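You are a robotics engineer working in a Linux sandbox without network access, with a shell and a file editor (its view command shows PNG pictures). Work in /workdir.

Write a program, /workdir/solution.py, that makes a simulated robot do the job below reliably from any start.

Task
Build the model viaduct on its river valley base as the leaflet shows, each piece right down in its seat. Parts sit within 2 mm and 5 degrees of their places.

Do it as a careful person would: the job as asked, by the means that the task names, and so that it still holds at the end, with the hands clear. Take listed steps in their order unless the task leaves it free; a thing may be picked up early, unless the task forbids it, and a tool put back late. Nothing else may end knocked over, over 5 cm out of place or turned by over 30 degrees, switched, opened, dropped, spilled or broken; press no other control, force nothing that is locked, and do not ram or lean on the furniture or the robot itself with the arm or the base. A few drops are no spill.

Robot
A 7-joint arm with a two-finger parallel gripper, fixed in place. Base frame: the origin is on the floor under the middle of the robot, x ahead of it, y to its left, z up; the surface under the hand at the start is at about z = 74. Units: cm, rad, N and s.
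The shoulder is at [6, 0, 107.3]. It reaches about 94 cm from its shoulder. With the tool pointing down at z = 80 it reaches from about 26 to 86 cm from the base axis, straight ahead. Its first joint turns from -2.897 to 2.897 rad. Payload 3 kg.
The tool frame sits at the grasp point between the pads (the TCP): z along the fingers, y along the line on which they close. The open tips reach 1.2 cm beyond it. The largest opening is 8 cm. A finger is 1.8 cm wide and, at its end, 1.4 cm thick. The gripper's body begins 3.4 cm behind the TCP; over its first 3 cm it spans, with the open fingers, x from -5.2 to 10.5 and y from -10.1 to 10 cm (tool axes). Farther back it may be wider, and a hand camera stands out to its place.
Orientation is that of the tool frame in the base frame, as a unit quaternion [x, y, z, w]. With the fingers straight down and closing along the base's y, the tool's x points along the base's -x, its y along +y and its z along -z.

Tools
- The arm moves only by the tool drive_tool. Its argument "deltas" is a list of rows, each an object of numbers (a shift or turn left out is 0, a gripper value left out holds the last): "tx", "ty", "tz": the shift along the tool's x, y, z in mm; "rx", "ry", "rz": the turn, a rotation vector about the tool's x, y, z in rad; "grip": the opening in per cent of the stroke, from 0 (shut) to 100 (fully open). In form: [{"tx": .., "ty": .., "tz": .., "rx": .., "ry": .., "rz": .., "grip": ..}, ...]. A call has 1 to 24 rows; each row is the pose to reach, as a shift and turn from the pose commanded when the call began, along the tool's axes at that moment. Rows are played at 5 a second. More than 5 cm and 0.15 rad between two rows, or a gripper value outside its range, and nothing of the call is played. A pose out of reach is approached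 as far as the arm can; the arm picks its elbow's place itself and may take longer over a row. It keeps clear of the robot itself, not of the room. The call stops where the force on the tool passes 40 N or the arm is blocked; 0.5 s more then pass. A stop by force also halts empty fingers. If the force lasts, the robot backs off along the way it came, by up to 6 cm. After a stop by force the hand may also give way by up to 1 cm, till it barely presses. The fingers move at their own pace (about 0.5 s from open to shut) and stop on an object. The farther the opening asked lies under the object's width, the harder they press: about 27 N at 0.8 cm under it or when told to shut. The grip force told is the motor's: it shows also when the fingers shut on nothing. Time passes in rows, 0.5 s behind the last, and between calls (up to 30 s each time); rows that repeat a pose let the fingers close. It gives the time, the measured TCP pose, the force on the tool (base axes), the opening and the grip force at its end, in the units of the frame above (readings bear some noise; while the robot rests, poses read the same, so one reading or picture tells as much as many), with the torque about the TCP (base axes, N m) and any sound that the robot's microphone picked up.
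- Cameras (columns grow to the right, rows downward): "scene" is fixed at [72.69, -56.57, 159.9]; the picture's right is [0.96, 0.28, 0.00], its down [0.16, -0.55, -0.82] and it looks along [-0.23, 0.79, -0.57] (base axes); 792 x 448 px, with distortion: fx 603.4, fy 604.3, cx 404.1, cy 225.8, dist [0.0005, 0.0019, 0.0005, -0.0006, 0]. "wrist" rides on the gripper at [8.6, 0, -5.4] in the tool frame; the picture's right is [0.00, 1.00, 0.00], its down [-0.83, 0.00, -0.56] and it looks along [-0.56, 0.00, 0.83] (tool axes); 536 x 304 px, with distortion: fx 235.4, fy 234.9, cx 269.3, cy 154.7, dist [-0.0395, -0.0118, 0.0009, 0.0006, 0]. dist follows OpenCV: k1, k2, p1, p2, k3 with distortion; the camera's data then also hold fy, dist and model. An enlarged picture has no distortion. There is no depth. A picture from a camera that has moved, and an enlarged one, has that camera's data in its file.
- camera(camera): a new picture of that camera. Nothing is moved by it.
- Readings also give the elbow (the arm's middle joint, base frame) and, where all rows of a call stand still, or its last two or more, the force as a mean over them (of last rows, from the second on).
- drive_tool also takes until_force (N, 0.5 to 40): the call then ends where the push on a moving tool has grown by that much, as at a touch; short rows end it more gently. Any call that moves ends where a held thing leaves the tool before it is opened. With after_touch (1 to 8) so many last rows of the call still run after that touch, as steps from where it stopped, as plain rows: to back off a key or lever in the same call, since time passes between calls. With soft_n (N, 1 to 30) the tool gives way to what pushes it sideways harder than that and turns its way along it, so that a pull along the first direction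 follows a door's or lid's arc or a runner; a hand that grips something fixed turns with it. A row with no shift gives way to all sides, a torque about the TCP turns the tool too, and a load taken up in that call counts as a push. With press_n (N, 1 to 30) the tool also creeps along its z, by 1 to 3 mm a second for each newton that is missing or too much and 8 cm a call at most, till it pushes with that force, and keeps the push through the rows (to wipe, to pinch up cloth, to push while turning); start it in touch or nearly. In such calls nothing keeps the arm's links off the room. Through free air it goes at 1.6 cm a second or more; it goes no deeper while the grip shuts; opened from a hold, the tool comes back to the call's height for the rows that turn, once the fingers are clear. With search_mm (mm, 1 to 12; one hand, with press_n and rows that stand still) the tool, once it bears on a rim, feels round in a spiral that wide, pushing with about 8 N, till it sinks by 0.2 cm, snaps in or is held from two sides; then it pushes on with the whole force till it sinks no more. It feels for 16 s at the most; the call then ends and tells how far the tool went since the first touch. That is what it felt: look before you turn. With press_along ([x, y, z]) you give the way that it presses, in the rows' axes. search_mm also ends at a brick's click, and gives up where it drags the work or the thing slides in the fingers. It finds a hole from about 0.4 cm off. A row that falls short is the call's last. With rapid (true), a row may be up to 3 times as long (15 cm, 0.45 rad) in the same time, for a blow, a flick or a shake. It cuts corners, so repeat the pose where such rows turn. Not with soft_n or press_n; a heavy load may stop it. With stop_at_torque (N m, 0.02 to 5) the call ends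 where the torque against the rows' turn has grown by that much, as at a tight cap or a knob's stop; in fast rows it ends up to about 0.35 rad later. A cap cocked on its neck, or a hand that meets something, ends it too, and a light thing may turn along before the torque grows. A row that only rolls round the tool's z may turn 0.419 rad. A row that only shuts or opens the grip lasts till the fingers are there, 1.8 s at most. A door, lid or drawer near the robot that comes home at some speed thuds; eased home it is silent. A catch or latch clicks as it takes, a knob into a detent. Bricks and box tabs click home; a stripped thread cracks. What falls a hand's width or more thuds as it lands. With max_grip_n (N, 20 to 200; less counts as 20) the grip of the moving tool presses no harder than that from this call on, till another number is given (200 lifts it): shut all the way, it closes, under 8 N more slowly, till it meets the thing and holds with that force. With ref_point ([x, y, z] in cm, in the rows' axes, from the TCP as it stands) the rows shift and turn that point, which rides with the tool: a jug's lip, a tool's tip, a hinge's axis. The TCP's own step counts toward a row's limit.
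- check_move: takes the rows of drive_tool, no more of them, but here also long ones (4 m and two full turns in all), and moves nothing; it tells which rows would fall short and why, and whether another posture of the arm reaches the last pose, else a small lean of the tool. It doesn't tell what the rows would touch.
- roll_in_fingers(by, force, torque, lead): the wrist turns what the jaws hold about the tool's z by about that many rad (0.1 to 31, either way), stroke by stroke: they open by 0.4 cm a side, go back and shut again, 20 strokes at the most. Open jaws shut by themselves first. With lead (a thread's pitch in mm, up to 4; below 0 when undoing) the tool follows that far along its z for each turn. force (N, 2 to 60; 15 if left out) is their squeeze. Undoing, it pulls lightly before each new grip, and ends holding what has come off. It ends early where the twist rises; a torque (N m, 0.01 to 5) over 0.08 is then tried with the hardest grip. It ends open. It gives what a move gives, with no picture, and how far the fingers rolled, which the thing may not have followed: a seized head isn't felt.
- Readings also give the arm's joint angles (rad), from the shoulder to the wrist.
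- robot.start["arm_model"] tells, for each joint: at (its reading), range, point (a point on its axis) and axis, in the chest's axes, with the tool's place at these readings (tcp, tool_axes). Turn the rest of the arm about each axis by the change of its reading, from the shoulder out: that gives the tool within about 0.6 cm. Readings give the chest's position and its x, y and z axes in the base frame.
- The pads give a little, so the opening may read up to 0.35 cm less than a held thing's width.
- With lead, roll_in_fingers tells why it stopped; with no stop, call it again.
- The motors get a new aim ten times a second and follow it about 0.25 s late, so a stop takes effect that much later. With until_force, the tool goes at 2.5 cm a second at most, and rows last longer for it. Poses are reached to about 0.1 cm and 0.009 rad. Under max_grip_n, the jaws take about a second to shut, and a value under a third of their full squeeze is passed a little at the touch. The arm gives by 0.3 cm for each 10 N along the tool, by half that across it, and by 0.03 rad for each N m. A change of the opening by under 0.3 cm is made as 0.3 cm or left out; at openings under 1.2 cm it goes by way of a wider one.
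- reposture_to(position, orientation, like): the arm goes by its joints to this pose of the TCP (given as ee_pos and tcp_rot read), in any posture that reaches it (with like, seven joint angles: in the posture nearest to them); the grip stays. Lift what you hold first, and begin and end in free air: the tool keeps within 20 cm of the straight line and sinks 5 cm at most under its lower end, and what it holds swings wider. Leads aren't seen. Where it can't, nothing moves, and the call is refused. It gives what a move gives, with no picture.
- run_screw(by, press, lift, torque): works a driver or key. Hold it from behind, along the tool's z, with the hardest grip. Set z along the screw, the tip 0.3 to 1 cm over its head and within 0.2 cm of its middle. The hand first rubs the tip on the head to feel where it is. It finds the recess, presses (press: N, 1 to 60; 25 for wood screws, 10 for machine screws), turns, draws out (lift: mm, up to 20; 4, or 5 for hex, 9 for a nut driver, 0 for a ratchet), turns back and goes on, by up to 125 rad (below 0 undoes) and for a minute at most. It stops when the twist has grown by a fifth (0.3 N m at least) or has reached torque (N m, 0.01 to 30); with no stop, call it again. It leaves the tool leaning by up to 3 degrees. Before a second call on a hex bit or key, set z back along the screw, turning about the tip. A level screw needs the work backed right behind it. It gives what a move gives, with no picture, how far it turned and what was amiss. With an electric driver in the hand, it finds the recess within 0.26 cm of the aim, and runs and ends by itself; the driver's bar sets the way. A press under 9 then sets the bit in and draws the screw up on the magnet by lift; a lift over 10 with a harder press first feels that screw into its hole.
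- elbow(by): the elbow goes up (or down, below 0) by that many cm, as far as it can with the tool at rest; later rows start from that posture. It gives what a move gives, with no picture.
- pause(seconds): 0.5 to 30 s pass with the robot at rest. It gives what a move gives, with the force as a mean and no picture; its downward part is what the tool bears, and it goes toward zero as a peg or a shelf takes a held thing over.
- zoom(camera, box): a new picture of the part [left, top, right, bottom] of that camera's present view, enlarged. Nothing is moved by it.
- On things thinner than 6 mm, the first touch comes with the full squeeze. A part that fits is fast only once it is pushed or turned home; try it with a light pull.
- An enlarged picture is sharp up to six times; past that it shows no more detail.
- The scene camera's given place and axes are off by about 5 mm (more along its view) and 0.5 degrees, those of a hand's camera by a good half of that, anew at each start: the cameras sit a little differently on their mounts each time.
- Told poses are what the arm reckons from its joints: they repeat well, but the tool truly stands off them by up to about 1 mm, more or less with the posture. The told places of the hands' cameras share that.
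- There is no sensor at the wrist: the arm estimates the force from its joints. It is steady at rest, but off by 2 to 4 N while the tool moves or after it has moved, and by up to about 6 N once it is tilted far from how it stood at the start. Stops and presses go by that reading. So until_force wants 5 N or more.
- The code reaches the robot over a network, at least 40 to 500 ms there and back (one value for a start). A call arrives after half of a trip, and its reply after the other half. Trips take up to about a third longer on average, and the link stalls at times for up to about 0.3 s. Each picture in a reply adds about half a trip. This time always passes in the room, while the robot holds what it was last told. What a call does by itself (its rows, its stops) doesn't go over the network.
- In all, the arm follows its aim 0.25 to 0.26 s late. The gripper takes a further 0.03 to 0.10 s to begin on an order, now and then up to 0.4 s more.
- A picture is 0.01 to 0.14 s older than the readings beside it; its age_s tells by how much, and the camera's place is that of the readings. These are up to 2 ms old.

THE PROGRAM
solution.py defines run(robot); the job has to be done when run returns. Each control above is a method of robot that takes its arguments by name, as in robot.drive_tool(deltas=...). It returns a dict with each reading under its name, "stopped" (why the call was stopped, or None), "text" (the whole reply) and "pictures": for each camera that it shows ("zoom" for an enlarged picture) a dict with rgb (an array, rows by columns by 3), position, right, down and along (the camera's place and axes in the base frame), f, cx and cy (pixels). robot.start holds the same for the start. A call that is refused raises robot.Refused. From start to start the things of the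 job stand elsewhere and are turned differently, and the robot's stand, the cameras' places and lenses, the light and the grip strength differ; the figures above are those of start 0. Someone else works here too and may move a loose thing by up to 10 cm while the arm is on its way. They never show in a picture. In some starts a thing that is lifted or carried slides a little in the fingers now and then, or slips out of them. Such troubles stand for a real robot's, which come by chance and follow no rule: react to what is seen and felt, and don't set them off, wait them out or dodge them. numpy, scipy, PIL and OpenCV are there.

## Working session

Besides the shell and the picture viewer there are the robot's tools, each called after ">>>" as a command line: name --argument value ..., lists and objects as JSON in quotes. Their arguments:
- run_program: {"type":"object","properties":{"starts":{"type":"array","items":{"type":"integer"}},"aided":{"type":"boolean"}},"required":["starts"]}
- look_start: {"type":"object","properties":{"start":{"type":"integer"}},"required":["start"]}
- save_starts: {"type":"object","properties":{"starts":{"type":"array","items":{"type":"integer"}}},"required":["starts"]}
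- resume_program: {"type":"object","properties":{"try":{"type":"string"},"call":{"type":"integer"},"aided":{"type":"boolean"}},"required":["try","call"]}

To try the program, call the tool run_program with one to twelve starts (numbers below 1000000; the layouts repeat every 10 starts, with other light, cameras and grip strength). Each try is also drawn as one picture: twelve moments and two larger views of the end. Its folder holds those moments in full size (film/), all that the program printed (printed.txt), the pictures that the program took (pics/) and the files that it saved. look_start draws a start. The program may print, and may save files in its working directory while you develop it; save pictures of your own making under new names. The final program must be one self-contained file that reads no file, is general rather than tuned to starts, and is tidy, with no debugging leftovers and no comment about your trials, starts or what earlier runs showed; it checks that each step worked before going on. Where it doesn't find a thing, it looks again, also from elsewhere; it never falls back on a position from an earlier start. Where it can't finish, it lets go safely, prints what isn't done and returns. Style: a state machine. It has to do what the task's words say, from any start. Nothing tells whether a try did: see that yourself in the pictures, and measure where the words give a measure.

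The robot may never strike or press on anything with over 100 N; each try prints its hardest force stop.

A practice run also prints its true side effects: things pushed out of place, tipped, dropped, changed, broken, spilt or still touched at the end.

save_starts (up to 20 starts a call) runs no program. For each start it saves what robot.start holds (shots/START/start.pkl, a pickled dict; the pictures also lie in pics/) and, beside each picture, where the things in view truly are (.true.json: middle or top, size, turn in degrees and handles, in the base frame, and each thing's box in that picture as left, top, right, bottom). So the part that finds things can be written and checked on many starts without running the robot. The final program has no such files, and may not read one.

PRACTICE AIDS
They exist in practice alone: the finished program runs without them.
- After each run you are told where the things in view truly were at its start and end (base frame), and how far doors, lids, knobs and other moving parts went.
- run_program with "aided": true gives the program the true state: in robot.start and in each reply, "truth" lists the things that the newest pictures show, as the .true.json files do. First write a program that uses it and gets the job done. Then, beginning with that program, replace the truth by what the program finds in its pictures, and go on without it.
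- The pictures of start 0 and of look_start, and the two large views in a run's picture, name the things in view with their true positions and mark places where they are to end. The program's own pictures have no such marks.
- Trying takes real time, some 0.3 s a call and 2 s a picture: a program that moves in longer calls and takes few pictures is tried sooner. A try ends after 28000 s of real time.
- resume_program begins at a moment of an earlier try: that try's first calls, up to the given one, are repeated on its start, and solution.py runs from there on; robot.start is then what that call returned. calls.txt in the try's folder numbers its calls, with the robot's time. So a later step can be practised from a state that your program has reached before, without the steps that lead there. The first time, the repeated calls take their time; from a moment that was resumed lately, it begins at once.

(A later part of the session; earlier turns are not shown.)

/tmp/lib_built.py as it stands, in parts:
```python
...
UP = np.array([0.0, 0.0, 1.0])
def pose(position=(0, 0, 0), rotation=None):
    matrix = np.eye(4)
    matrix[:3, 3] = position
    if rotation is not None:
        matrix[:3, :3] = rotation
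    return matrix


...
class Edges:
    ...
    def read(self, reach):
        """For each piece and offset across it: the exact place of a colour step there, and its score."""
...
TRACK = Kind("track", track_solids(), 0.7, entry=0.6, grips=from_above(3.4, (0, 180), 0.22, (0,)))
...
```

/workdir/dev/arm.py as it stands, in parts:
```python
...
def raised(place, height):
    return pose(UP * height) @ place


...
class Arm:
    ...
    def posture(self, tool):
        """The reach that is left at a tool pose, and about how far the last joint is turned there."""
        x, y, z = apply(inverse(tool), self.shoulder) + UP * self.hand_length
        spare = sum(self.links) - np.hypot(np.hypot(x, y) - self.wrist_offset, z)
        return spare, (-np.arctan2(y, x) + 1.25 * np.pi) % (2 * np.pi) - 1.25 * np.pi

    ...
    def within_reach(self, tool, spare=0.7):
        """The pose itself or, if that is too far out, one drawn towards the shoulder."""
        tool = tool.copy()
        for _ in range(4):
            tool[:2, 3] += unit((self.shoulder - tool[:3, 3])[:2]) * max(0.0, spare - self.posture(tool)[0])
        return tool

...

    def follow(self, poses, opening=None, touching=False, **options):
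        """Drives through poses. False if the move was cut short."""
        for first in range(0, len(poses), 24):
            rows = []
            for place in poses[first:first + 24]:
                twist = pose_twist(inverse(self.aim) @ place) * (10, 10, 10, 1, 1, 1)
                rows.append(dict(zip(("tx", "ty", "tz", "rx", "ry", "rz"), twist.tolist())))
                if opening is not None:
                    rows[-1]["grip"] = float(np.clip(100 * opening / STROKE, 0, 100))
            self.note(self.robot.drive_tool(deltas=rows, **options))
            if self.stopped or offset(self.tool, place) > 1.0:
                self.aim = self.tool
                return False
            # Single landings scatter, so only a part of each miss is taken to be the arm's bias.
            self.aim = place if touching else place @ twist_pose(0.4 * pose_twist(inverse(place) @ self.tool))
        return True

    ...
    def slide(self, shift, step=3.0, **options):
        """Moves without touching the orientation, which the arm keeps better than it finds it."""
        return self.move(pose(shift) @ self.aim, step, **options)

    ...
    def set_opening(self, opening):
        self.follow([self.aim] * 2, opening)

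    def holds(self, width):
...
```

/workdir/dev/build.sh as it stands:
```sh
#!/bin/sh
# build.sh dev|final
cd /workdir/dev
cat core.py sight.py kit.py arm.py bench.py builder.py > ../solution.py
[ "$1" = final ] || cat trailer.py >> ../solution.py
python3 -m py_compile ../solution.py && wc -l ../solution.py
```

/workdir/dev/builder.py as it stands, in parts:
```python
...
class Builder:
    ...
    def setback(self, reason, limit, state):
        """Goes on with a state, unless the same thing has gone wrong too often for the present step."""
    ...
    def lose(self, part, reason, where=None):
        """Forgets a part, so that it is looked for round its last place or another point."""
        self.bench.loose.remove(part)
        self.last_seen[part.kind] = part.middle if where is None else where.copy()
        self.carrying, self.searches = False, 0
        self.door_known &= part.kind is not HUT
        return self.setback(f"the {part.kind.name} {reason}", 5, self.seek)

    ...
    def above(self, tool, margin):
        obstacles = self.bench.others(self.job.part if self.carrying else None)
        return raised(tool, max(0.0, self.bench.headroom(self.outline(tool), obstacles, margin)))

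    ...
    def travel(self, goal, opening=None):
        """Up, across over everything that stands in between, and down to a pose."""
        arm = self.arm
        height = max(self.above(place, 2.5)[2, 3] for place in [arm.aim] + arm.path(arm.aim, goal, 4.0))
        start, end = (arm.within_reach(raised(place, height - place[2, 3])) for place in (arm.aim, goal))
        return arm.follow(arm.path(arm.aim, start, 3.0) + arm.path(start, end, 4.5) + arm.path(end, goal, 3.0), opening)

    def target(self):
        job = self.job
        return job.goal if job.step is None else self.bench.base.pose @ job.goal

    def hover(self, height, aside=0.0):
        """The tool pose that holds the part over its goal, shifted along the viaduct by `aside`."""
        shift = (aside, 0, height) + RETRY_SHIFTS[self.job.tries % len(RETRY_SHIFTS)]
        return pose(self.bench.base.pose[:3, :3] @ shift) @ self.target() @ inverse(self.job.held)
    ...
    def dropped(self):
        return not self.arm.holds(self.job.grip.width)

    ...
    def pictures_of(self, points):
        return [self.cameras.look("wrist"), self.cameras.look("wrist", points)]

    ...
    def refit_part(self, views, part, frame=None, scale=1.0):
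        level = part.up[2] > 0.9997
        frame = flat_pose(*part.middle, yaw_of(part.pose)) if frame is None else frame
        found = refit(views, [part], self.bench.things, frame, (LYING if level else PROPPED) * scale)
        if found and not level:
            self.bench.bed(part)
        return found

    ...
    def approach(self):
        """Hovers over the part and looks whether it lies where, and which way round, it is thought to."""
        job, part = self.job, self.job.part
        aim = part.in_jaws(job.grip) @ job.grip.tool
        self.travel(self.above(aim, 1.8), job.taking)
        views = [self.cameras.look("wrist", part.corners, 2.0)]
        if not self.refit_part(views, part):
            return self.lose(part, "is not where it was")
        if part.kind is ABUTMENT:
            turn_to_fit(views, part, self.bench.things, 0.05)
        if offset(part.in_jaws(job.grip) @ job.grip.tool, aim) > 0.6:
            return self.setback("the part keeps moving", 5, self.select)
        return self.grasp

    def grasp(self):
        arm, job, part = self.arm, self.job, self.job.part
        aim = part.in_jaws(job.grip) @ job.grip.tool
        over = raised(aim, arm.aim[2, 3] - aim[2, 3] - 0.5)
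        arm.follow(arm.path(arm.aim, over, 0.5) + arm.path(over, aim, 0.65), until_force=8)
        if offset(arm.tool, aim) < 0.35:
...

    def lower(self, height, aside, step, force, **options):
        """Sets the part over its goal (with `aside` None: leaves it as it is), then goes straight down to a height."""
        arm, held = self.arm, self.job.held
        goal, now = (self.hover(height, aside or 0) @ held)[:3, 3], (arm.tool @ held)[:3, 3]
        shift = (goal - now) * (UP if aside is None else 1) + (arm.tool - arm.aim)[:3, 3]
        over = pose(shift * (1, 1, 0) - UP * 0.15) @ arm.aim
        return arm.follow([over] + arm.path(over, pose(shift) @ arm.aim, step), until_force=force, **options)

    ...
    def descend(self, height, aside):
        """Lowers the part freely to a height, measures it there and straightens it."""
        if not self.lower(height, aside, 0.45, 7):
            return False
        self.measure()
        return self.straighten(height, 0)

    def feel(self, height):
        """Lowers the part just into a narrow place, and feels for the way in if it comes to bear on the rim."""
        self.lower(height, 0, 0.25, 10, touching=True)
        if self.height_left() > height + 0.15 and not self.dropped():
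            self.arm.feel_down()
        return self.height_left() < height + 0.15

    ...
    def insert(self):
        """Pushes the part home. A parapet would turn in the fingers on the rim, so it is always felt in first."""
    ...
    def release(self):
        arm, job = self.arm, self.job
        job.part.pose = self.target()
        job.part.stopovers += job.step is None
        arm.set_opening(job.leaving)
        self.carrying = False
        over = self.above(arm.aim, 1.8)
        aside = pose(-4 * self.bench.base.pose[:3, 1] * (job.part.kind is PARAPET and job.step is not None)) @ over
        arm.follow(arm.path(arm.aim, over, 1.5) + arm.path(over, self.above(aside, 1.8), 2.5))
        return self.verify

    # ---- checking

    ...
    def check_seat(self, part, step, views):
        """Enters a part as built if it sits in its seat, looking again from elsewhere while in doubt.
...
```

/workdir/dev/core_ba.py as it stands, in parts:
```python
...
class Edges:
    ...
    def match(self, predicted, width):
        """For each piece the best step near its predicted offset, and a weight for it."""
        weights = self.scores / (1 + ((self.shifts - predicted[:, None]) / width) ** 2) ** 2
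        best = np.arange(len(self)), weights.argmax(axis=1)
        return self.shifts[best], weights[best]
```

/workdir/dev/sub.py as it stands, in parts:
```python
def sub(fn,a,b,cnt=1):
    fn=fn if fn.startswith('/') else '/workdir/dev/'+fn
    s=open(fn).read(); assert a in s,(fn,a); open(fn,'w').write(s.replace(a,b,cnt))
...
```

View /tmp/w.png

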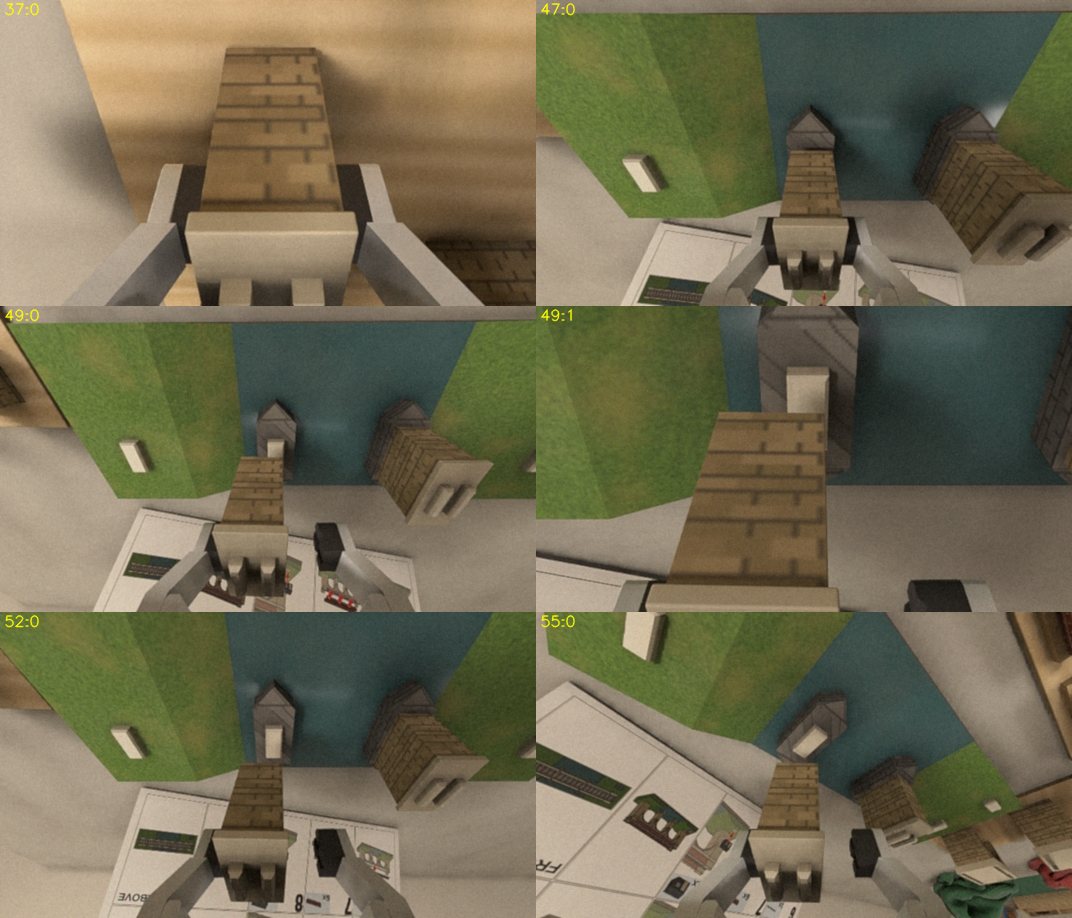

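```bash
cd /workdir; sed -n 378,470p runs/025_start40/log.txt | cut -c1-420; sed -n 505,545p runs/025_start40/log.txt | cut -c1-200
```

```text
SELECT  [built 8, clock 298, real 595, call 174] 
APPROACH  [built 8, clock 298, real 595, call 174] arch step 8 at [22.49 84.12 74.56] lean 20 open [7.6 7.6]
   #175 drive n=20  -> [24.51 80.44 84.43] yaw-58.8 lean19.9 F[-0.3 -2.9 1.5] gap7.56/0 J[1.0 1.1 0.5 1.0 -0.2 0.8 -0.8]  
      miss [-0.12 -0.07 0.01] [1 -6 7]
   L098 arch q=0.87 d=[-0.02 0.01 -0.03] r=[-0.0 0.0 -0.1] (0.0s)
GRASP  [built 8, clock 303, real 603, call 176] 
   #177 drive n=8 {'until_force': 8} -> [24.56 80.39 80.98] yaw-59.4 lean20.1 F[1.0 -2.3 1.5] gap7.56/0 J[1.0 1.2 0.5 1.0 -0.2 0.8 -0.8]  
      miss [-0.07 -0.09 -0.09] [2 2 -1]
   #178 drive n=2  -> [24.58 80.39 81.01] yaw-59.5 lean20.1 F[0.8 -1.8 1.5] gap5.80/29 J[1.0 1.2 0.5 1.0 -0.2 0.8 -0.8]  
      miss [-0.02 -0.05 -0.02] [-1 2 -0]
   L099 arch q=0.64 d=[-0.05 -0.01 -0.02] r=[0.3 -0.1 0.2] (0.0s)
   L100 arch q=0.73 d=[-0.00 0.00 0.00] r=[0.0 -0.0 0.0] (0.0s)
CARRY  [built 8, clock 307, real 610, call 179] 
   #180 drive n=3  -> [24.56 80.41 82.52] yaw-59.5 lean19.9 F[0.0 -0.5 -3.1] gap5.80/29 J[1.0 1.2 0.5 1.0 -0.2 0.8 -0.8]  
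      miss [-0.03 -0.01 -0.00] [-3 -2 -2]
   #181 drive n=21  -> [24.53 80.42 91.42] yaw-59.5 lean19.8 F[-0.7 -1.2 -1.8] gap0.00/23 J[1.0 1.0 0.5 1.0 -0.2 0.9 -0.8] STOP stopped in row 5: the held thing left the tool; the commanded pose is now the measured one 
      TEXT clock: 310.1 | ee_pos: [24.53, 80.42, 91.42] | tcp_rot: [0.855, -0.489, -0.149, -0.086] | contact_force: [-0.7, -1.2, -1.8] | wrist_torque: [0.33, -0.07, 0.05] | finger_gap: 0.0 | gripper_force: 22.8 | joint angles: [1.019, 1.04, 0.497, 1.035, -0.211, 0.897, -0.752] | elbow: 
      miss [-25.05 23.89 -5.74] [0 -7 -144]
!! SETBACK the arch slipped out
SEEK  [built 8, clock 310, real 616, call 181] 
   #182 drive n=2  -> [24.56 80.42 94.97] yaw-59.5 lean19.7 F[-0.2 -0.7 -1.9] gap0.00/22 J[1.0 1.0 0.5 1.0 -0.2 1.0 -0.7]  
      miss [0.03 0.00 -0.03] [-1 -2 -0]
   #183 drive n=2  -> [24.55 80.43 94.96] yaw-59.5 lean19.7 F[-0.2 -0.7 -1.8] gap8.00/0 J[1.0 1.0 0.5 1.0 -0.2 1.0 -0.7]  
      miss [0.01 0.01 -0.03] [-1 -1 -0]
   #184 drive n=6  -> [30.87 73.39 96.07] yaw-47.9 lean0.3 F[-1.4 0.3 -2.4] gap8.00/0 J[1.0 0.9 0.4 1.0 -0.3 1.3 -0.9]  
      miss [0.04 -0.05 0.07] [-0 4 1]
   #186 drive n=20  -> [16.50 75.45 95.93] yaw-148.1 lean0.1 F[0.2 -0.6 -0.1] gap8.00/0 J[1.3 0.8 0.2 1.1 -0.1 1.2 0.9]  
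      miss [-0.06 0.03 -0.07] [1 -2 -2]
   #188 drive n=24  -> [17.09 76.29 95.96] yaw-20.1 lean0.2 F[-0.7 -1.2 0.3] gap8.00/0 J[1.1 0.9 0.5 1.0 -0.4 1.3 -1.2]  
   #189 drive n=24  -> [17.81 77.14 95.99] yaw117.9 lean0.3 F[0.0 -1.3 -0.5] gap8.00/0 J[1.0 1.1 0.8 0.9 -0.7 1.4 -3.5]  
   #190 drive n=2  -> [17.86 77.25 95.98] yaw122.1 lean0.4 F[0.6 -0.3 0.1] gap8.00/0 J[1.0 1.1 0.8 0.9 -0.7 1.4 -3.6]  
      miss [0.04 0.06 -0.02] [-6 -3 1]
   L101 arch q=0.07 d=[-0.00 -0.02 -0.06] r=[0.2 -0.1 0.0] (0.1s)
   L102 arch q=0.12 d=[-0.02 0.22 0.45] r=[-0.6 1.9 -1.3] (0.1s)
   L103 arch q=0.31 d=[-0.01 -0.01 -0.01] r=[0.1 0.0 0.1] (0.1s)
   L104 arch q=0.40 d=[-0.00 0.00 -0.00] r=[0.0 0.0 0.0] (0.1s)
   L105 arch q=0.27 d=[-0.05 -0.00 -0.02] r=[0.1 0.2 0.2] (0.1s)
   L106 arch q=0.41 d=[-0.00 -0.00 -0.00] r=[0.0 0.0 0.0] (0.1s)
   S107
   search arch spots=3096 views=3 (18.2s): [23.89 81.77 74.55]120.9
SELECT  [built 8, clock 332, real 660, call 191] 
APPROACH  [built 8, clock 332, real 660, call 191] arch step 8 at [23.90 81.77 74.56] lean 20 open [7.6 7.6]
   #192 drive n=24  -> [19.04 77.61 95.99] yaw89.3 lean3.6 F[0.5 -1.6 -0.4] gap7.60/0 J[1.2 1.2 0.7 0.5 -0.6 1.6 -3.2]  
      miss [-5.64 -2.87 11.57] [107 -370 2565]
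   L108 arch q=0.92 d=[-0.02 0.01 -0.01] r=[-0.0 -0.0 -0.1] (0.0s)
GRASP  [built 8, clock 354, real 680, call 193] 
   #194 drive n=24 {'until_force': 8} -> [19.04 77.53 96.00] yaw85.8 lean3.6 F[1.2 -1.3 -0.4] gap7.60/0 J[1.3 1.3 0.5 0.4 -0.5 1.6 -3.2]  
      miss [-5.63 -2.93 14.91] [99 -366 2506]
   #195 drive n=1  -> [19.09 77.52 95.99] yaw85.8 lean3.8 F[1.3 -1.3 -0.5] gap7.60/0 J[1.3 1.3 0.5 0.4 -0.5 1.6 -3.2]  
      miss [0.05 -0.01 -0.01] [-3 0 0]
!! SETBACK the arch could not be gripped
APPROACH  [built 8, clock 356, real 683, call 195] arch step 8 at [23.90 81.75 74.55] lean 20 open [7.6 7.6]
   #196 drive n=24  -> [19.53 76.97 95.93] yaw72.6 lean5.3 F[-0.2 0.5 -0.1] gap7.60/0 J[1.2 1.2 0.6 0.5 -0.5 1.6 -2.9]  
      miss [-5.14 -3.49 11.51] [56 -320 2281]
   L109 arch q=0.84 d=[-0.00 0.02 -0.02] r=[0.0 -0.0 0.0] (0.0s)
GRASP  [built 8, clock 358, real 686, call 197] 
   #198 drive n=24 {'until_force': 8} -> [19.58 76.83 95.94] yaw69.1 lean5.5 F[-0.4 -0.3 -1.3] gap7.60/0 J[1.3 1.2 0.6 0.4 -0.5 1.6 -2.9]  
      miss [-5.08 -3.62 14.88] [37 -312 2222]
   #199 drive n=1  -> [19.60 76.81 95.94] yaw69.1 lean5.5 F[0.3 0.1 -0.3] gap7.60/0 J[1.2 1.2 0.6 0.5 -0.5 1.6 -2.9]  
      miss [0.02 -0.02 0.00] [0 0 0]
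!! SETBACK the arch could not be gripped
APPROACH  [built 8, clock 360, real 689, call 199] arch step 8 at [23.89 81.74 74.53] lean 20 open [7.6 7.6]
   #200 drive n=24  -> [20.16 76.39 95.88] yaw53.5 lean7.2 F[0.0 -0.4 -1.1] gap7.60/0 J[1.3 1.1 0.3 0.6 -0.2 1.6 -2.7]  
      miss [-4.50 -4.06 11.48] [-0 -266 1955]
   L110 arch q=0.90 d=[0.04 -0.02 -0.03] r=[-0.0 0.0 0.0] (0.0s)
GRASP  [built 8, clock 362, real 693, call 201] 
   #202 drive n=24 {'until_force': 8} -> [20.24 76.39 95.79] yaw49.9 lean7.4 F[0.4 -1.8 0.1] gap7.60/0 J[1.3 1.2 0.3 0.5 -0.2 1.6 -2.6]  
      miss [-4.42 -4.10 14.75] [-13 -257 1893]
   #203 drive n=1  -> [20.25 76.40 95.80] yaw50.1 lean7.3 F[0.7 -1.6 -0.5] gap7.60/0 J[1.3 1.2 0.3 0.5 -0.2 1.6 -2.6]  
      miss [0.01 0.01 0.01] [3 -1 3]
!! SETBACK the arch could not be gripped
APPROACH  [built 8, clock 365, real 696, call 203] arch step 8 at [23.89 81.78 74.50] lean 20 open [7.6 7.6]
   #204 drive n=24  -> [20.95 76.42 95.73] yaw27.4 lean9.9 F[0.5 1.0 -0.9] gap7.60/0 J[1.3 1.2 0.2 0.5 -0.1 1.6 -2.2]  
      miss [-3.71 -4.07 11.36] [-44 -190 1505]
   L111 arch q=0.97 d=[0.00 0.03 0.00] r=[-0.0 0.0 -0.0] (0.0s)
GRASP  [built 8, clock 367, real 700, call 205] 
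   #206 drive n=24 {'until_force': 8} -> [24.70 80.52 92.53] yaw-58.8 lean20.1 F[1.0 -1.1 1.0] gap7.60/0 J[1.2 1.0 0.1 1.0 0.2 0.9 -0.9]  
   #207 drive n=22 {'until_force': 8} -> [24.66 80.48 81.02] yaw-59.1 lean19.9 F[0.5 -0.5 1.5] gap7.60/0 J[1.2 1.2 0.2 1.0 0.2 0.8 -0.9]  
      miss [0.03 0.01 -0.02] [-3 -1 1]
   #208 drive n=2  -> [24.65 80.48 81.04] yaw-59.1 lean19.9 F[0.8 -1.0 1.3] gap5.80/29 J[1.2 1.2 0.2 1.0 0.2 0.8 -0.9]  
      miss [0.01 0.00 0.01] [0 -2 0]
   L112 arch q=0.71 d=[-0.05 -0.01 -0.02] r=[-0.1 -0.1 0.1] (0.0s)
CARRY  [built 8, clock 380, real 718, call 209] 
   #210 drive n=3  -> [24.64 80.46 82.53] yaw-59.1 lean19.9 F[-0.3 -2.0 -3.1] gap5.80/29 J[1.2 1.1 0.2 1.0 0.2 0.8 -0.9]  
      miss [-0.01 -0.02 -0.00] [-2 -0 0]
   #211 drive n=21  -> [47.85 58.66 97.16] yaw-51.8 lean19.9 F[0.4 -0.6 0.0] gap5.80/29 J[0.8 0.6 0.1 1.5 0.3 1.0 -1.5]  
      miss [-0.02 -0.03 -0.06] [0 2 -2]
ALIGN  [built 8, clock 386, real 732, call 211] 
   L113 base q=0.91 d=[-0.04 0.00 -0.03] r=[0.1 -0.1 0.1] (0.1s)
   L114 arch q=0.85 d=[0.00 -0.00 -0.00] r=[0.0 -0.2 -0.0] (0.1s)
   #214 drive n=3 {'until_force': 7} -> [47.95 58.66 96.61] yaw-51.8 lean19.9 F[0.1 -1.6 -1.5] gap5.80/29 J[0.8 0.6 0.1 1.5 0.3 1.0 -1.5]  
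      miss [0.04 0.02 0.00] [0 1 -1]
   L115 base q=0.92 d=[0.02 0.02 -0.01] r=[0.0 -0.0 0.0] (0.1s)
      miss [-0.00 -0.00 0.00] [-4 -1 0]
   L124 track q=0.91 d=[0.00 -0.01 -0.00] r=[0.0 0.1 -0.0] (0.0s)
CARRY  [built 9, clock 412, real 794, call 232] 
   #233 drive n=3  -> [28.98 43.18 77.38] yaw-45.0 lean0.3 F[1.0 0.9 -2.9] gap3.36/29 J[1.0 0.4 0.1 2.4 -0.1 0.3 -1.2]  
      miss [-0.04 -0.04 -0.09] [-4 2 0]
   #234 drive n=18  -> [47.11 59.85 94.57] yaw-51.4 lean0.3 F[1.0 -0.9 1.2] gap3.36/29 J[0.9 0.7 0.1 1.4 -0.0 1.1 -1.2]  
      miss [0.14 -0.01 -0.05] [7 2 3]
ALIGN  [built 9, clock 418, real 806, call 234] 
   L125 base q=0.95 d=[-0.06 0.02 0.00] r=[-0.1 0.0 -0.0] (0.1s)
   L126 track q=0.75 d=[0.00 -0.00 -0.02] r=[0.0 -0.1 -0.0] (0.1s)
   #237 drive n=8 {'until_force': 7} -> [46.98 59.91 92.29] yaw-51.4 lean0.3 F[1.6 0.4 0.2] gap3.36/29 J[0.9 0.7 0.1 1.4 -0.1 1.0 -1.2]  
      miss [0.02 -0.01 -0.01] [3 4 2]
   L127 base q=0.87 d=[0.04 0.02 -0.04] r=[-0.1 0.1 -0.1] (0.1s)
   L128 track q=0.68 d=[-0.00 0.00 0.00] r=[-0.1 -0.1 -0.0] (0.1s)
   L129 track q=0.71 d=[0.00 -0.00 -0.00] r=[-0.0 -0.0 -0.0] (0.1s)
INSERT  [built 9, clock 421, real 817, call 239] 
   #240 drive n=14 {'until_force': 14.0} -> [47.00 59.95 91.30] yaw-51.4 lean0.3 F[0.7 -0.7 1.3] gap3.36/29 J[0.9 0.7 0.1 1.4 -0.1 1.0 -1.2] STOP stopped in row 14: the force on the tool changed by as
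      TEXT clock: 424.8 | ee_pos: [47.0, 59.95, 91.3] | tcp_rot: [0.901, -0.434, 0.001, -0.002] | contact_force: [0.7, -0.7, 1.3] | wrist_torque: [0.12, 0.16, 0.16] | finger_gap: 3.36 | gripper_force:
      miss [0.01 0.05 1.02] [1 -4 1]
BACK_OFF  [built 9, clock 425, real 828, call 240] 
   #241 drive n=5  -> [47.08 59.84 94.63] yaw-51.4 lean0.3 F[1.6 -2.0 -2.1] gap3.36/29 J[0.9 0.7 0.1 1.4 -0.1 1.1 -1.2]  
      miss [0.08 -0.11 -0.04] [1 6 0]
!! SETBACK the track does not go down into its seat
LOOK_ASIDE  [built 9, clock 426, real 832, call 241] 
   #242 drive n=5  -> [41.55 55.53 95.69] yaw-51.6 lean0.3 F[-0.4 -0.1 -0.7] gap3.36/30 J[0.9 0.5 0.1 1.7 -0.1 1.0 -1.2]  
      miss [0.01 -0.04 0.01] [-5 6 -3]
   L130 base q=0.84 d=[0.01 -0.03 0.05] r=[0.0 -0.0 0.1] (0.1s)
   L131 track q=0.85 d=[0.00 -0.00 -0.02] r=[-0.2 0.7 -0.0] (0.1s)
CARRY  [built 9, clock 428, real 838, call 244] 
   #245 drive n=3  -> [41.51 55.56 97.22] yaw-51.6 lean0.3 F[1.4 -0.4 -3.2] gap3.36/29 J[0.9 0.4 0.1 1.7 -0.1 1.0 -1.2]  
      miss [-0.03 0.01 0.04] [-3 4 -2]
   #246 drive n=6  -> [47.02 59.94 94.66] yaw-51.4 lean0.3 F[1.2 0.0 -1.5] gap3.36/29 J[0.9 0.7 0.1 1.4 -0.1 1.1 -1.2]  
      miss [0.04 0.05 0.02] [-5 -4 5]
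ALIGN  [built 9, clock 432, real 845, call 246] 
   L132 base q=0.95 d=[-0.03 0.05 -0.00] r=[-0.1 0.0 0.1] (0.1s)
   L133 track q=0.73 d=[-0.00 -0.00 0.00] r=[-0.0 0.0 -0.0] (0.1s)
   #249 drive n=8 {'until_force': 7} -> [46.93 59.95 92.31] yaw-51.6 lean0.3 F[-1.0 -1.4 0.6] gap3.36/28 J[0.9 0.7 0.1 1.4 -0.1 1.0 -1.2]  
      miss [-0.00 0.02 0.02] [-3 -3 0]
   L134 base q=0.86 d=[0.00 0.02 -0.03] r=[-0.1 0.0 -0.1] (0.1s)
   L135 track q=0.68 d=[-0.00 -0.00 0.00] r=[-0.0 -0.0 -0.0] (0.1s)
   L136 track q=0.72 d=[-0.00 -0.00 -0.00] r=[-0.0 -0.0 0.0] (0.1s)
```

```bash
cd /workdir; sed -n 545,560p runs/025_start40/log.txt | cut -c1-200; cat dev/slides.py; cat > /tmp/ins.py <<'E'
import glob,re,collections
out=collections.defaultdict(list)
for r in sorted(glob.glob('runs/0[12]*/log.txt')):
    L=open(r).read().split('\n'); kind=None; st=None
    for i,l in enumerate(L):
        m=re.match(r'([A-Z_]+)  \[',l)
        if m:
            st=m.group(1)
            if st=='APPROACH': kind=l.split('] ')[1].split(' step')[0]
        if st=='INSERT' and "14.0}" in l:
            for k in L[i+1:i+3]:
                m=re.match(r' +miss \[(\S+) (\S+) (\S+)\]',k)
                if m: out[kind,'STOP' in l].append(float(m.group(3))-0.8); break
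import numpy as np
for k,v in sorted(out.items(),key=str): print(k,len(v),np.round(np.percentile(v,[0,10,50,90,100]),2), np.sum(np.array(v)>0.15))
E
python3 /tmp/ins.py
```

```text
   L136 track q=0.72 d=[-0.00 -0.00 -0.00] r=[-0.0 -0.0 0.0] (0.1s)
INSERT  [built 9, clock 435, real 853, call 251] 
   #252 drive n=6 {'until_force': 10} -> [46.91 59.97 91.27] yaw-51.6 lean0.3 F[0.5 0.8 -0.3] gap3.36/30 J[0.9 0.7 0.1 1.4 -0.1 1.0 -1.2]  
      miss [-0.04 0.03 -0.05] [-2 -2 0]
   #253 drive n=7 {'until_force': 14.0} -> [46.88 59.95 91.07] yaw-51.6 lean0.7 F[0.2 0.1 1.8] gap3.36/29 J[0.9 0.7 0.1 1.4 -0.0 1.0 -1.2] STOP stopped in row 7: the force on the tool changed by as mu
      TEXT clock: 439.7 | ee_pos: [46.88, 59.95, 91.07] | tcp_rot: [0.9, -0.435, -0.005, -0.003] | contact_force: [0.2, 0.1, 1.8] | wrist_torque: [-0.03, 0.14, -0.07] | finger_gap: 3.36 | gripper_forc
      miss [-0.03 -0.02 0.80] [5 2 0]
RELEASE  [built 9, clock 440, real 866, call 253] 
   #254 drive n=2  -> [46.88 59.95 91.07] yaw-51.7 lean0.7 F[0.7 0.8 1.1] gap5.16/0 J[0.9 0.7 0.1 1.4 -0.0 1.0 -1.2]  
      miss [0.00 0.00 0.00] [-0 0 -2]
   #255 drive n=4  -> [46.89 59.97 94.00] yaw-51.6 lean0.7 F[0.2 -1.1 -0.8] gap5.16/0 J[0.9 0.7 0.1 1.4 -0.0 1.0 -1.2]  
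      miss [0.01 0.02 -0.02] [0 -0 1]
VERIFY  [built 9, clock 442, real 872, call 255] 
   #256 drive n=20  -> [37.16 71.70 96.27] yaw-141.7 lean11.4 F[-0.3 -0.7 -0.5] gap5.16/0 J[1.3 0.8 -0.2 1.3 0.1 0.9 0.5]  
      miss [-0.01 0.01 0.01] [-2 0 -1]
   L137 base q=0.76 d=[0.00 -0.04 -0.06] r=[-0.1 -0.0 0.2] (0.1s)
import re,sys,glob,numpy as np
for r in sys.argv[1:]:
    st='';first=False;acc=None
    for l in open(r+'/log.txt'):
        m=re.match(r'([A-Z_]+)  \[built (\d+)',l)
        if m:
            prev,st,b=st,m.group(1),m.group(2); first=prev=='CARRY' and st in('ALIGN','SET_DOWN'); last=None
        m=re.match(r'   L(\d+) (.*) q=(\S+) d=\[(.*?)\] r=\[(.*?)\]',l)
        if m and first and m.group(2)!='base':
            d=np.array(m.group(4).split(),float); rr=np.array(m.group(5).split(),float)
            if float(m.group(3))>0.4:
                first=False
                if abs(d).max()>0.2 or abs(rr).max()>1.5: print(r[5:],b,l.strip()[:90])
        if 'slipped' in l or 'not where' in l or 'SOUND' in l: print(r[5:],b,l.strip()[:40],l.strip()[-60:] if 'SOUND' in l else '')
('abutment', False) 6 [-0.04 -0.04 -0.02 -0.01  0.  ] 0
('abutment', True) 9 [-0.06 -0.05 -0.02  0.99  1.02] 3
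('arch', False) 9 [-0.17 -0.14 -0.1  -0.04 -0.01] 0
('arch', True) 9 [-0.04 -0.03 -0.01  0.01  0.01] 0
('hut', False) 1 [-0.04 -0.04 -0.04 -0.04 -0.04] 0
('hut', True) 5 [-0.03 -0.02 -0.01  0.02  0.02] 0
('parapet', False) 31 [-0.14 -0.13 -0.08 -0.04  0.01] 0
('parapet', True) 10 [-0.1  -0.09  0.01  0.09  0.19] 1
('pier footing', True) 12 [-0.05 -0.04  0.    0.02  0.03] 0
('pier', False) 3 [-0.06 -0.06 -0.06 -0.04 -0.04] 0
('pier', True) 10 [-0.05 -0.05 -0.03 -0.01 -0.01] 0
('track', False) 3 [-0.06 -0.06 -0.05 -0.03 -0.02] 0
('track', True) 4 [-0.02 -0.01  0.01  0.16  0.22] 1
```

```bash
cd /workdir; cat dev/sub.py; cat dev/hk_drop.py; ls runs/025_start42/snap | head; cat > /tmp/p.py <<'E'
import sys; sys.path.insert(0,'/workdir/dev')
from sub import sub
sub('arm.py','''    def follow(self, poses, opening=None''','''    def way(self, start, goal):
        """A fast path that gives way inwards where it would leave the arm's reach."""
        path = self.path(start, goal, 4.5)
        if min(self.posture(place)[0] for place in path) > 0.6:
            return path
        return [self.within_reach(place) for place in self.path(start, goal, 2.8)]

    def follow(self, poses, opening=None''')
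sub('builder.py','''        """Up, across over everything that stands in between, and down to a pose."""
        arm = self.arm
        height = max(self.above(place, 2.5)[2, 3] for place in [arm.aim] + arm.path(arm.aim, goal, 4.0))
        start, end = (arm.within_reach(raised(place, height - place[2, 3])) for place in (arm.aim, goal))
        return arm.follow(arm.path(arm.aim, start, 3.0) + arm.path(start, end, 4.5) + arm.path(end, goal, 3.0), opening)
''','''        """Up, across over everything that stands in between, and down to a pose. If cut short, by a wider way."""
        arm = self.arm
        for margin, spare in ((2.5, 0.7), (6.0, 4.0)):
            height = max(self.above(place, margin)[2, 3] for place in [arm.aim] + arm.way(arm.aim, goal))
            start, end = (arm.within_reach(raised(place, height - place[2, 3]), spare) for place in (arm.aim, goal))
            if arm.follow(arm.path(arm.aim, start, 3.0) + arm.way(start, end) + arm.path(end, goal, 3.0), opening):
                return True
            if self.carrying and self.dropped():
                break
        return False
''')
sub('builder.py','''        self.travel(self.above(aim, 1.8), job.taking)
''','''        if not self.travel(self.above(aim, 1.8), job.taking):
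            return self.setback("the way is blocked", 2, self.select)
''')
sub('builder.py','''        self.carrying = False
        over = self.above(arm.aim, 1.8)
''','''        self.carrying = False
        # A part that has slid may catch on a pad with its ledge, so the hand first sinks to where it took hold.
        slid = (arm.tool - job.part.pose @ job.grip.tool)[2, 3]
        if slid > 0.3:
            arm.slide(-UP * slid, 0.3, until_force=8)
        over = self.above(arm.aim, 1.8)
''')
sub('builder.py','''        job = self.job
        views = None if job.part.kind is TRACK and job.step else self.pictures_of(job.part.corners)
        if job.step is not None:
            return self.check_seat(job.part, job.step, views) or self.select
        return self.select if self.refit_part(views, job.part) else self.lose(job.part, "has moved")
''','''        job, part = self.job, self.job.part
        views = None if part.kind is TRACK and job.step else self.pictures_of(part.corners)
        there = not views or self.refit_part(views, part)
        if not there and self.came_along():
            return self.setback(f"the {part.kind.name} clings to the hand", 3, self.carry)
        if job.step is not None:
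            return self.check_seat(part, job.step, views) or self.select
        return self.select if there else self.lose(part, "has moved")

    def came_along(self):
        """Shuts the jaws to feel whether the part has clung to a finger. If so, it is held again."""
        self.arm.set_opening(0)
        self.carrying = not self.dropped()
        if not self.carrying:
            self.arm.set_opening(self.job.leaving)
        return self.carrying
''')
E
cd dev && python3 /tmp/p.py && sh build.sh dev; echo '{"overlay":0,"record":1,"joints":1,"max_setbacks":12,"resume":"/workdir/runs/025_start42/snap/0073_align.pkl","stop_built":4}' > cfg.json
```

```text
def sub(fn,a,b,cnt=1):
    fn=fn if fn.startswith('/') else '/workdir/dev/'+fn
    s=open(fn).read(); assert a in s,(fn,a); open(fn,'w').write(s.replace(a,b,cnt))
def cut(fn,a,b,new):
    fn='/workdir/dev/'+fn; s=open(fn).read(); i=s.index(a); j=s.index(b,i) if b else len(s); open(fn,'w').write(s[:i]+new+s[j:])
"""dev-only: lets a carried part fall on purpose, to practise the recovery"""
import numpy as np
from tools import f
done=set()
def before(L,b,state,S,log,cfg):
    if state.__name__=='select' and cfg.get('log_loose',1):
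        log('   LOOSE',' '.join('%s%s lie%d up%.0f'%(p.kind.name[:5],f(p.middle,1),p.lie,np.degrees(np.arccos(min(1,p.up[2])))) for p in b.bench.loose if p.lie or p.stopovers or p.up[2]<.9997))
    if state.__name__!='carry' or b.job.step is None: return
    d=cfg['drops'].get(str(b.job.step))
    if not d or b.job.step in done: return
    done.add(b.job.step); arm=b.arm
    rise,ahead,tilt=d
    arm.slide(L.UP*1.5,0.7)
    way=L.unit((b.hover(0)-arm.aim)[:3,3]*(1,1,0))
    goal=L.pose(L.UP*(rise-1.5)+way*ahead)@arm.aim@L.pose(rotation=L.turn((np.radians(tilt),0,0)))
    arm.move(goal,2.0)
    log('   DROP at',f(arm.tool[:3,3]))
    arm.follow([L.raised(arm.aim,1.0),L.raised(arm.aim,2.0)],b.job.grip.width+1.0)
    return b.slipped_out
0015_select.pkl
0022_align.pkl
0032_select.pkl
0039_align.pkl
0049_select.pkl
0056_align.pkl
0066_select.pkl
0073_align.pkl
0099_select.pkl
0111_select.pkl
1854 ../solution.py
```

>>> resume_program --try "025_start42" --call 73

```text
start 42: the program ran to its end; ended at 159 s after 11 calls; force stops 0; side effects: none; picture: runs/026_start42/film.png
truly, at the start (base frame, cm): river valley base middle [44.6, 60.1, 76.2], turned -41.0 degrees; pier footing middle [50.1, 22.7, 76.1], turned -42.0 degrees; viaduct pier middle [58.5, 28.9, 77.6], turned -42.0 degrees; viaduct abutment middle [64.6, 36.9, 81.9], turned -42.0 degrees; pier footing middle [54.7, 18.5, 76.1], turned -42.0 degrees; viaduct pier middle [64.4, 23.5, 77.6], turned -42.0 degrees; viaduct abutment middle [71.4, 30.7, 81.9], turned -42.0 degrees; viaduct arch middle [6.4, 68.5, 77.9], turned -40.0 degrees; viaduct arch middle [13.1, 76.4, 77.9], turned -40.0 degrees; viaduct arch middle [19.9, 84.4, 77.9], turned -40.0 degrees; ballasted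 track middle [29.4, 42.0, 75.2], turned -39.0 degrees; brick parapet middle [21.7, 54.9, 76.0], turned -39.0 degrees; brick parapet middle [32.6, 46.1, 76.0], turned -39.0 degrees; brick parapet middle [43.5, 37.3, 76.0], turned -39.0 degrees; brick parapet middle [24.0, 57.7, 76.0], turned -39.0 degrees; brick parapet middle [34.9, 48.9, 76.0], turned -39.0 degrees
truly, at the end (base frame, cm): river valley base middle [44.6, 60.1, 76.2], turned -41.0 degrees; pier footing middle [41.8, 65.1, 76.9], turned -41.0 degrees; viaduct pier middle [41.8, 65.1, 80.6], turned -41.0 degrees; viaduct abutment middle [64.6, 36.9, 81.9], turned -42.0 degrees; pier footing middle [49.9, 58.0, 76.9], turned -41.0 degrees; viaduct pier middle [49.9, 58.0, 80.6], turned -41.0 degrees; viaduct abutment middle [71.4, 30.7, 81.9], turned -42.0 degrees; viaduct arch middle [6.4, 68.5, 77.9], turned -40.0 degrees; viaduct arch middle [13.1, 76.4, 77.9], turned -40.0 degrees; viaduct arch middle [19.9, 84.4, 77.9], turned -40.0 degrees; ballasted track middle [29.4, 42.0, 75.2], turned -39.0 degrees; brick parapet middle [21.7, 54.9, 76.0], turned -39.0 degrees; brick parapet middle [32.6, 46.1, 76.0], turned -39.0 degrees; brick parapet middle [43.5, 37.3, 76.0], turned -39.0 degrees; brick parapet middle [24.0, 57.7, 76.0], turned -39.0 degrees; brick parapet middle [34.9, 48.9, 76.0], turned -39.0 degrees
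built 4 calls 84 clock 158 real 23
```

```bash
cd /workdir; cut -c1-200 runs/026_start42/log.txt | grep -v TEXT
```

```text
ALIGN  [built 3, clock 0, real 0, call 73] 
   L001 base q=0.72 d=[-0.02 -0.02 0.01] r=[-0.1 -0.1 0.2] (0.1s)
   L002 pier q=0.27 d=[-0.00 0.02 0.57] r=[-0.2 -0.1 0.1] (0.0s)
   L003 pier q=0.27 d=[-0.00 -0.00 0.01] r=[-0.1 -0.0 -0.0] (0.0s)
   L004 pier q=0.72 d=[-0.01 0.01 0.91] r=[-0.6 -0.3 0.1] (0.0s)
   L005 pier q=0.79 d=[-0.00 0.00 0.00] r=[-0.1 -0.0 -0.0] (0.0s)
   #76 drive n=4 {'until_force': 7} -> [49.85 58.03 83.52] yaw-131.2 lean0.5 F[0.4 0.7 1.6] gap2.47/26 J[1.1 0.9 -0.2 1.4 0.2 0.9 -0.0]  
      miss [-0.07 0.01 -0.06] [-2 -2 -1]
   L006 base q=0.76 d=[0.01 0.02 -0.01] r=[-0.1 -0.1 0.0] (0.1s)
   L007 pier q=0.77 d=[-0.00 0.00 -0.00] r=[-0.0 -0.0 -0.0] (0.1s)
INSERT  [built 3, clock 150, real 7, call 78] 
   #79 drive n=15 {'until_force': 14.0} -> [49.95 58.08 82.15] yaw-131.2 lean0.5 F[-1.7 -1.1 14.5] gap2.47/27 J[1.1 0.9 -0.2 1.4 0.2 0.9 -0.0]  
      miss [0.04 0.06 0.78] [-1 -1 -0]
RELEASE  [built 3, clock 154, real 15, call 79] 
   #80 drive n=2  -> [49.95 58.07 82.14] yaw-131.2 lean0.3 F[0.7 1.0 1.5] gap4.25/0 J[1.1 0.9 -0.2 1.4 0.2 0.9 -0.0]  
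      miss [0.03 0.03 0.46] [0 2 -0]
   #81 drive n=3 {'until_force': 8} -> [49.88 58.01 80.73] yaw-131.2 lean0.5 F[-0.4 2.7 0.9] gap4.27/0 J[1.1 0.9 -0.2 1.4 0.2 0.9 -0.0]  
      miss [-0.05 -0.04 -0.51] [-2 0 -0]
   #82 drive n=6  -> [49.88 58.02 86.47] yaw-131.2 lean0.5 F[0.6 0.3 -0.8] gap4.27/0 J[1.1 0.8 -0.2 1.4 0.2 0.9 -0.0]  
      miss [-0.03 -0.02 -0.26] [-0 -2 -0]
VERIFY  [built 3, clock 158, real 21, call 82] 
   L008 pier q=0.82 d=[0.05 -0.07 -0.03] r=[-0.1 0.0 0.0] (0.1s)
   L009 base q=0.77 d=[-0.01 0.02 0.01] r=[0.1 0.1 -0.1] (0.1s)
   L010 pier q=0.82 d=[-0.02 0.04 -0.04] r=[0.1 -0.0 0.0] (0.1s)
SELECT  [built 4, clock 158, real 23, call 84] 
```

```bash
cd /workdir; cat > /tmp/p.py <<'E'
import sys; sys.path.insert(0,'/workdir/dev')
from sub import sub
sub('arm.py','''        self.follow([self.aim] * 2, opening)
''','''        self.follow([self.aim] * 2, opening, touching=True)
''')
sub('builder.py','''    def lower(self, height, aside, step, force, **options):''','''    def lower(self, height, aside, step, force, touching=True):''')
sub('builder.py','''step), until_force=force, **options)''','''step), None, touching, until_force=force)''')
sub('builder.py','''self.lower(height, aside, 0.45, 7):''','''self.lower(height, aside, 0.45, 7, touching=False):''')
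sub('builder.py','''self.lower(height, 0, 0.25, 10, touching=True)''','''self.lower(height, 0, 0.25, 10)''')
sub('builder.py','''        slid = (arm.tool - job.part.pose @ job.grip.tool)[2, 3]
        if slid > 0.3:
            arm.slide(-UP * slid, 0.3, until_force=8)
''','''        taken = job.part.pose @ job.grip.tool
        if (arm.tool - taken)[2, 3] > 0.3:
            arm.slide(UP * (taken - arm.aim)[2, 3], 0.3, until_force=8)
''')
E
cd dev && python3 /tmp/p.py && sh build.sh dev; cat > hk_cling.py <<'E'
"""dev-only: the first release goes without the sinking"""
done=[]
def before(L,b,state,S,log,cfg):
    if state.__name__=='release' and not done:
        done.append(b.job.grip.tool.copy()); b.job.grip.tool[2,3]+=0.9
    elif len(done)==1:
        b.job.grip.tool[:]=done[0]; done.append(0)
E
echo '{"overlay":0,"record":1,"joints":1,"max_setbacks":12,"resume":"/workdir/runs/025_start42/snap/0073_align.pkl","stop_built":4,"hook":"hk_cling"}' > cfg.json
```

```text
1854 ../solution.py
```

>>> resume_program --try "025_start42" --call 73

```text
start 42: the program ran to its end; ended at 157 s after 10 calls; force stops 0; side effects: none; picture: runs/027_start42/film.png
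truly, at the start (base frame, cm): river valley base middle [44.6, 60.1, 76.2], turned -41.0 degrees; pier footing middle [50.1, 22.7, 76.1], turned -42.0 degrees; viaduct pier middle [58.5, 28.9, 77.6], turned -42.0 degrees; viaduct abutment middle [64.6, 36.9, 81.9], turned -42.0 degrees; pier footing middle [54.7, 18.5, 76.1], turned -42.0 degrees; viaduct pier middle [64.4, 23.5, 77.6], turned -42.0 degrees; viaduct abutment middle [71.4, 30.7, 81.9], turned -42.0 degrees; viaduct arch middle [6.4, 68.5, 77.9], turned -40.0 degrees; viaduct arch middle [13.1, 76.4, 77.9], turned -40.0 degrees; viaduct arch middle [19.9, 84.4, 77.9], turned -40.0 degrees; ballasted track middle [29.4, 42.0, 75.2], turned -39.0 degrees; brick parapet middle [21.7, 54.9, 76.0], turned -39.0 degrees; brick parapet middle [32.6, 46.1, 76.0], turned -39.0 degrees; brick parapet middle [43.5, 37.3, 76.0], turned -39.0 degrees; brick parapet middle [24.0, 57.7, 76.0], turned -39.0 degrees; brick parapet middle [34.9, 48.9, 76.0], turned -39.0 degrees
truly, at the end (base frame, cm): river valley base middle [44.6, 60.1, 76.2], turned -41.0 degrees; pier footing middle [41.8, 65.1, 76.9], turned -41.0 degrees; viaduct pier middle [41.8, 65.1, 80.6], turned -41.0 degrees; viaduct abutment middle [64.6, 36.9, 81.9], turned -42.0 degrees; pier footing middle [49.9, 58.0, 76.9], turned -41.0 degrees; viaduct pier middle [49.9, 58.0, 80.6], turned -41.0 degrees; viaduct abutment middle [71.4, 30.7, 81.9], turned -42.0 degrees; viaduct arch middle [6.4, 68.5, 77.9], turned -40.0 degrees; viaduct arch middle [13.1, 76.4, 77.9], turned -40.0 degrees; viaduct arch middle [19.9, 84.4, 77.9], turned -40.0 degrees; ballasted track middle [29.4, 42.0, 75.2], turned -39.0 degrees; brick parapet middle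 [21.7, 54.9, 76.0], turned -39.0 degrees; brick parapet middle [32.6, 46.1, 76.0], turned -39.0 degrees; brick parapet middle [43.5, 37.3, 76.0], turned -39.0 degrees; brick parapet middle [24.0, 57.7, 76.0], turned -39.0 degrees; brick parapet middle [34.9, 48.9, 76.0], turned -39.0 degrees
built 4 calls 83 clock 156 real 16
```

```bash
cd /workdir; cut -c1-200 runs/027_start42/log.txt | grep -v TEXT
```

```text
ALIGN  [built 3, clock 0, real 0, call 73] 
   L001 base q=0.70 d=[-0.02 -0.02 0.01] r=[-0.0 -0.1 0.2] (0.1s)
   L002 pier q=0.79 d=[-0.01 0.00 -0.00] r=[0.1 -0.0 -0.1] (0.0s)
   #76 drive n=2 {'until_force': 7} -> [49.89 58.03 82.62] yaw-130.9 lean0.2 F[0.8 1.1 0.8] gap2.47/27 J[1.1 0.9 -0.2 1.4 0.2 0.9 -0.0]  
      miss [-0.03 -0.04 -0.05] [2 4 5]
   L003 base q=0.72 d=[0.01 0.01 -0.03] r=[-0.1 -0.0 0.0] (0.1s)
   L004 pier q=0.74 d=[-0.01 0.00 -0.00] r=[0.0 -0.0 -0.0] (0.1s)
INSERT  [built 3, clock 149, real 5, call 78] 
   #79 drive n=15 {'until_force': 14.0} -> [49.94 58.16 81.26] yaw-130.8 lean0.1 F[2.2 -0.4 1.5] gap2.47/27 J[1.1 0.9 -0.2 1.4 0.2 0.9 -0.0] STOP stopped in row 15: the force on the tool changed by as
      miss [0.04 0.09 0.82] [2 0 4]
RELEASE  [built 3, clock 153, real 11, call 79] 
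   #80 drive n=2  -> [49.89 58.04 81.23] yaw-130.8 lean0.1 F[2.0 -0.9 0.6] gap4.27/0 J[1.1 0.9 -0.2 1.4 0.2 0.9 -0.0]  
      miss [-0.05 -0.12 -0.03] [0 0 0]
   #81 drive n=6  -> [49.93 58.11 86.65] yaw-130.9 lean0.1 F[0.8 2.3 1.0] gap4.27/0 J[1.1 0.8 -0.2 1.4 0.2 0.9 -0.0]  
      miss [-0.01 -0.05 -0.05] [0 0 -1]
VERIFY  [built 3, clock 156, real 14, call 81] 
   L005 pier q=0.84 d=[0.02 -0.03 -0.02] r=[-0.1 0.0 0.2] (0.1s)
   L006 base q=0.80 d=[0.01 -0.02 0.01] r=[0.1 0.1 0.0] (0.1s)
   L007 pier q=0.83 d=[-0.02 0.03 -0.05] r=[0.2 -0.1 0.2] (0.1s)
SELECT  [built 4, clock 156, real 16, call 83] 
```

>>> resume_program --try "025_start42" --call 74

```text
start 42: the program ran to its end; ended at 157 s after 10 calls; force stops 0; side effects: none; picture: runs/028_start42/film.png
truly, at the start (base frame, cm): river valley base middle [44.6, 60.1, 76.2], turned -41.0 degrees; pier footing middle [50.1, 22.7, 76.1], turned -42.0 degrees; viaduct pier middle [58.5, 28.9, 77.6], turned -42.0 degrees; viaduct abutment middle [64.6, 36.9, 81.9], turned -42.0 degrees; pier footing middle [54.7, 18.5, 76.1], turned -42.0 degrees; viaduct pier middle [64.4, 23.5, 77.6], turned -42.0 degrees; viaduct abutment middle [71.4, 30.7, 81.9], turned -42.0 degrees; viaduct arch middle [6.4, 68.5, 77.9], turned -40.0 degrees; viaduct arch middle [13.1, 76.4, 77.9], turned -40.0 degrees; viaduct arch middle [19.9, 84.4, 77.9], turned -40.0 degrees; ballasted track middle [29.4, 42.0, 75.2], turned -39.0 degrees; brick parapet middle [21.7, 54.9, 76.0], turned -39.0 degrees; brick parapet middle [32.6, 46.1, 76.0], turned -39.0 degrees; brick parapet middle [43.5, 37.3, 76.0], turned -39.0 degrees; brick parapet middle [24.0, 57.7, 76.0], turned -39.0 degrees; brick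 parapet middle [34.9, 48.9, 76.0], turned -39.0 degrees
truly, at the end (base frame, cm): river valley base middle [44.6, 60.1, 76.2], turned -41.0 degrees; pier footing middle [41.8, 65.1, 76.9], turned -41.0 degrees; viaduct pier middle [41.8, 65.1, 80.6], turned -41.0 degrees; viaduct abutment middle [64.6, 36.9, 81.9], turned -42.0 degrees; pier footing middle [49.9, 58.0, 76.9], turned -41.0 degrees; viaduct pier middle [49.9, 58.0, 80.6], turned -41.0 degrees; viaduct abutment middle [71.4, 30.7, 81.9], turned -42.0 degrees; viaduct arch middle [6.4, 68.5, 77.9], turned -40.0 degrees; viaduct arch middle [13.1, 76.4, 77.9], turned -40.0 degrees; viaduct arch middle [19.9, 84.4, 77.9], turned -40.0 degrees; ballasted track middle [29.4, 42.0, 75.2], turned -39.0 degrees; brick parapet middle [21.7, 54.9, 76.0], turned -39.0 degrees; brick parapet middle [32.6, 46.1, 76.0], turned -39.0 degrees; brick parapet middle [43.5, 37.3, 76.0], turned -39.0 degrees; brick parapet middle [24.0, 57.7, 76.0], turned -39.0 degrees; brick parapet middle [34.9, 48.9, 76.0], turned -39.0 degrees
built 4 calls 83 clock 157 real 15
```

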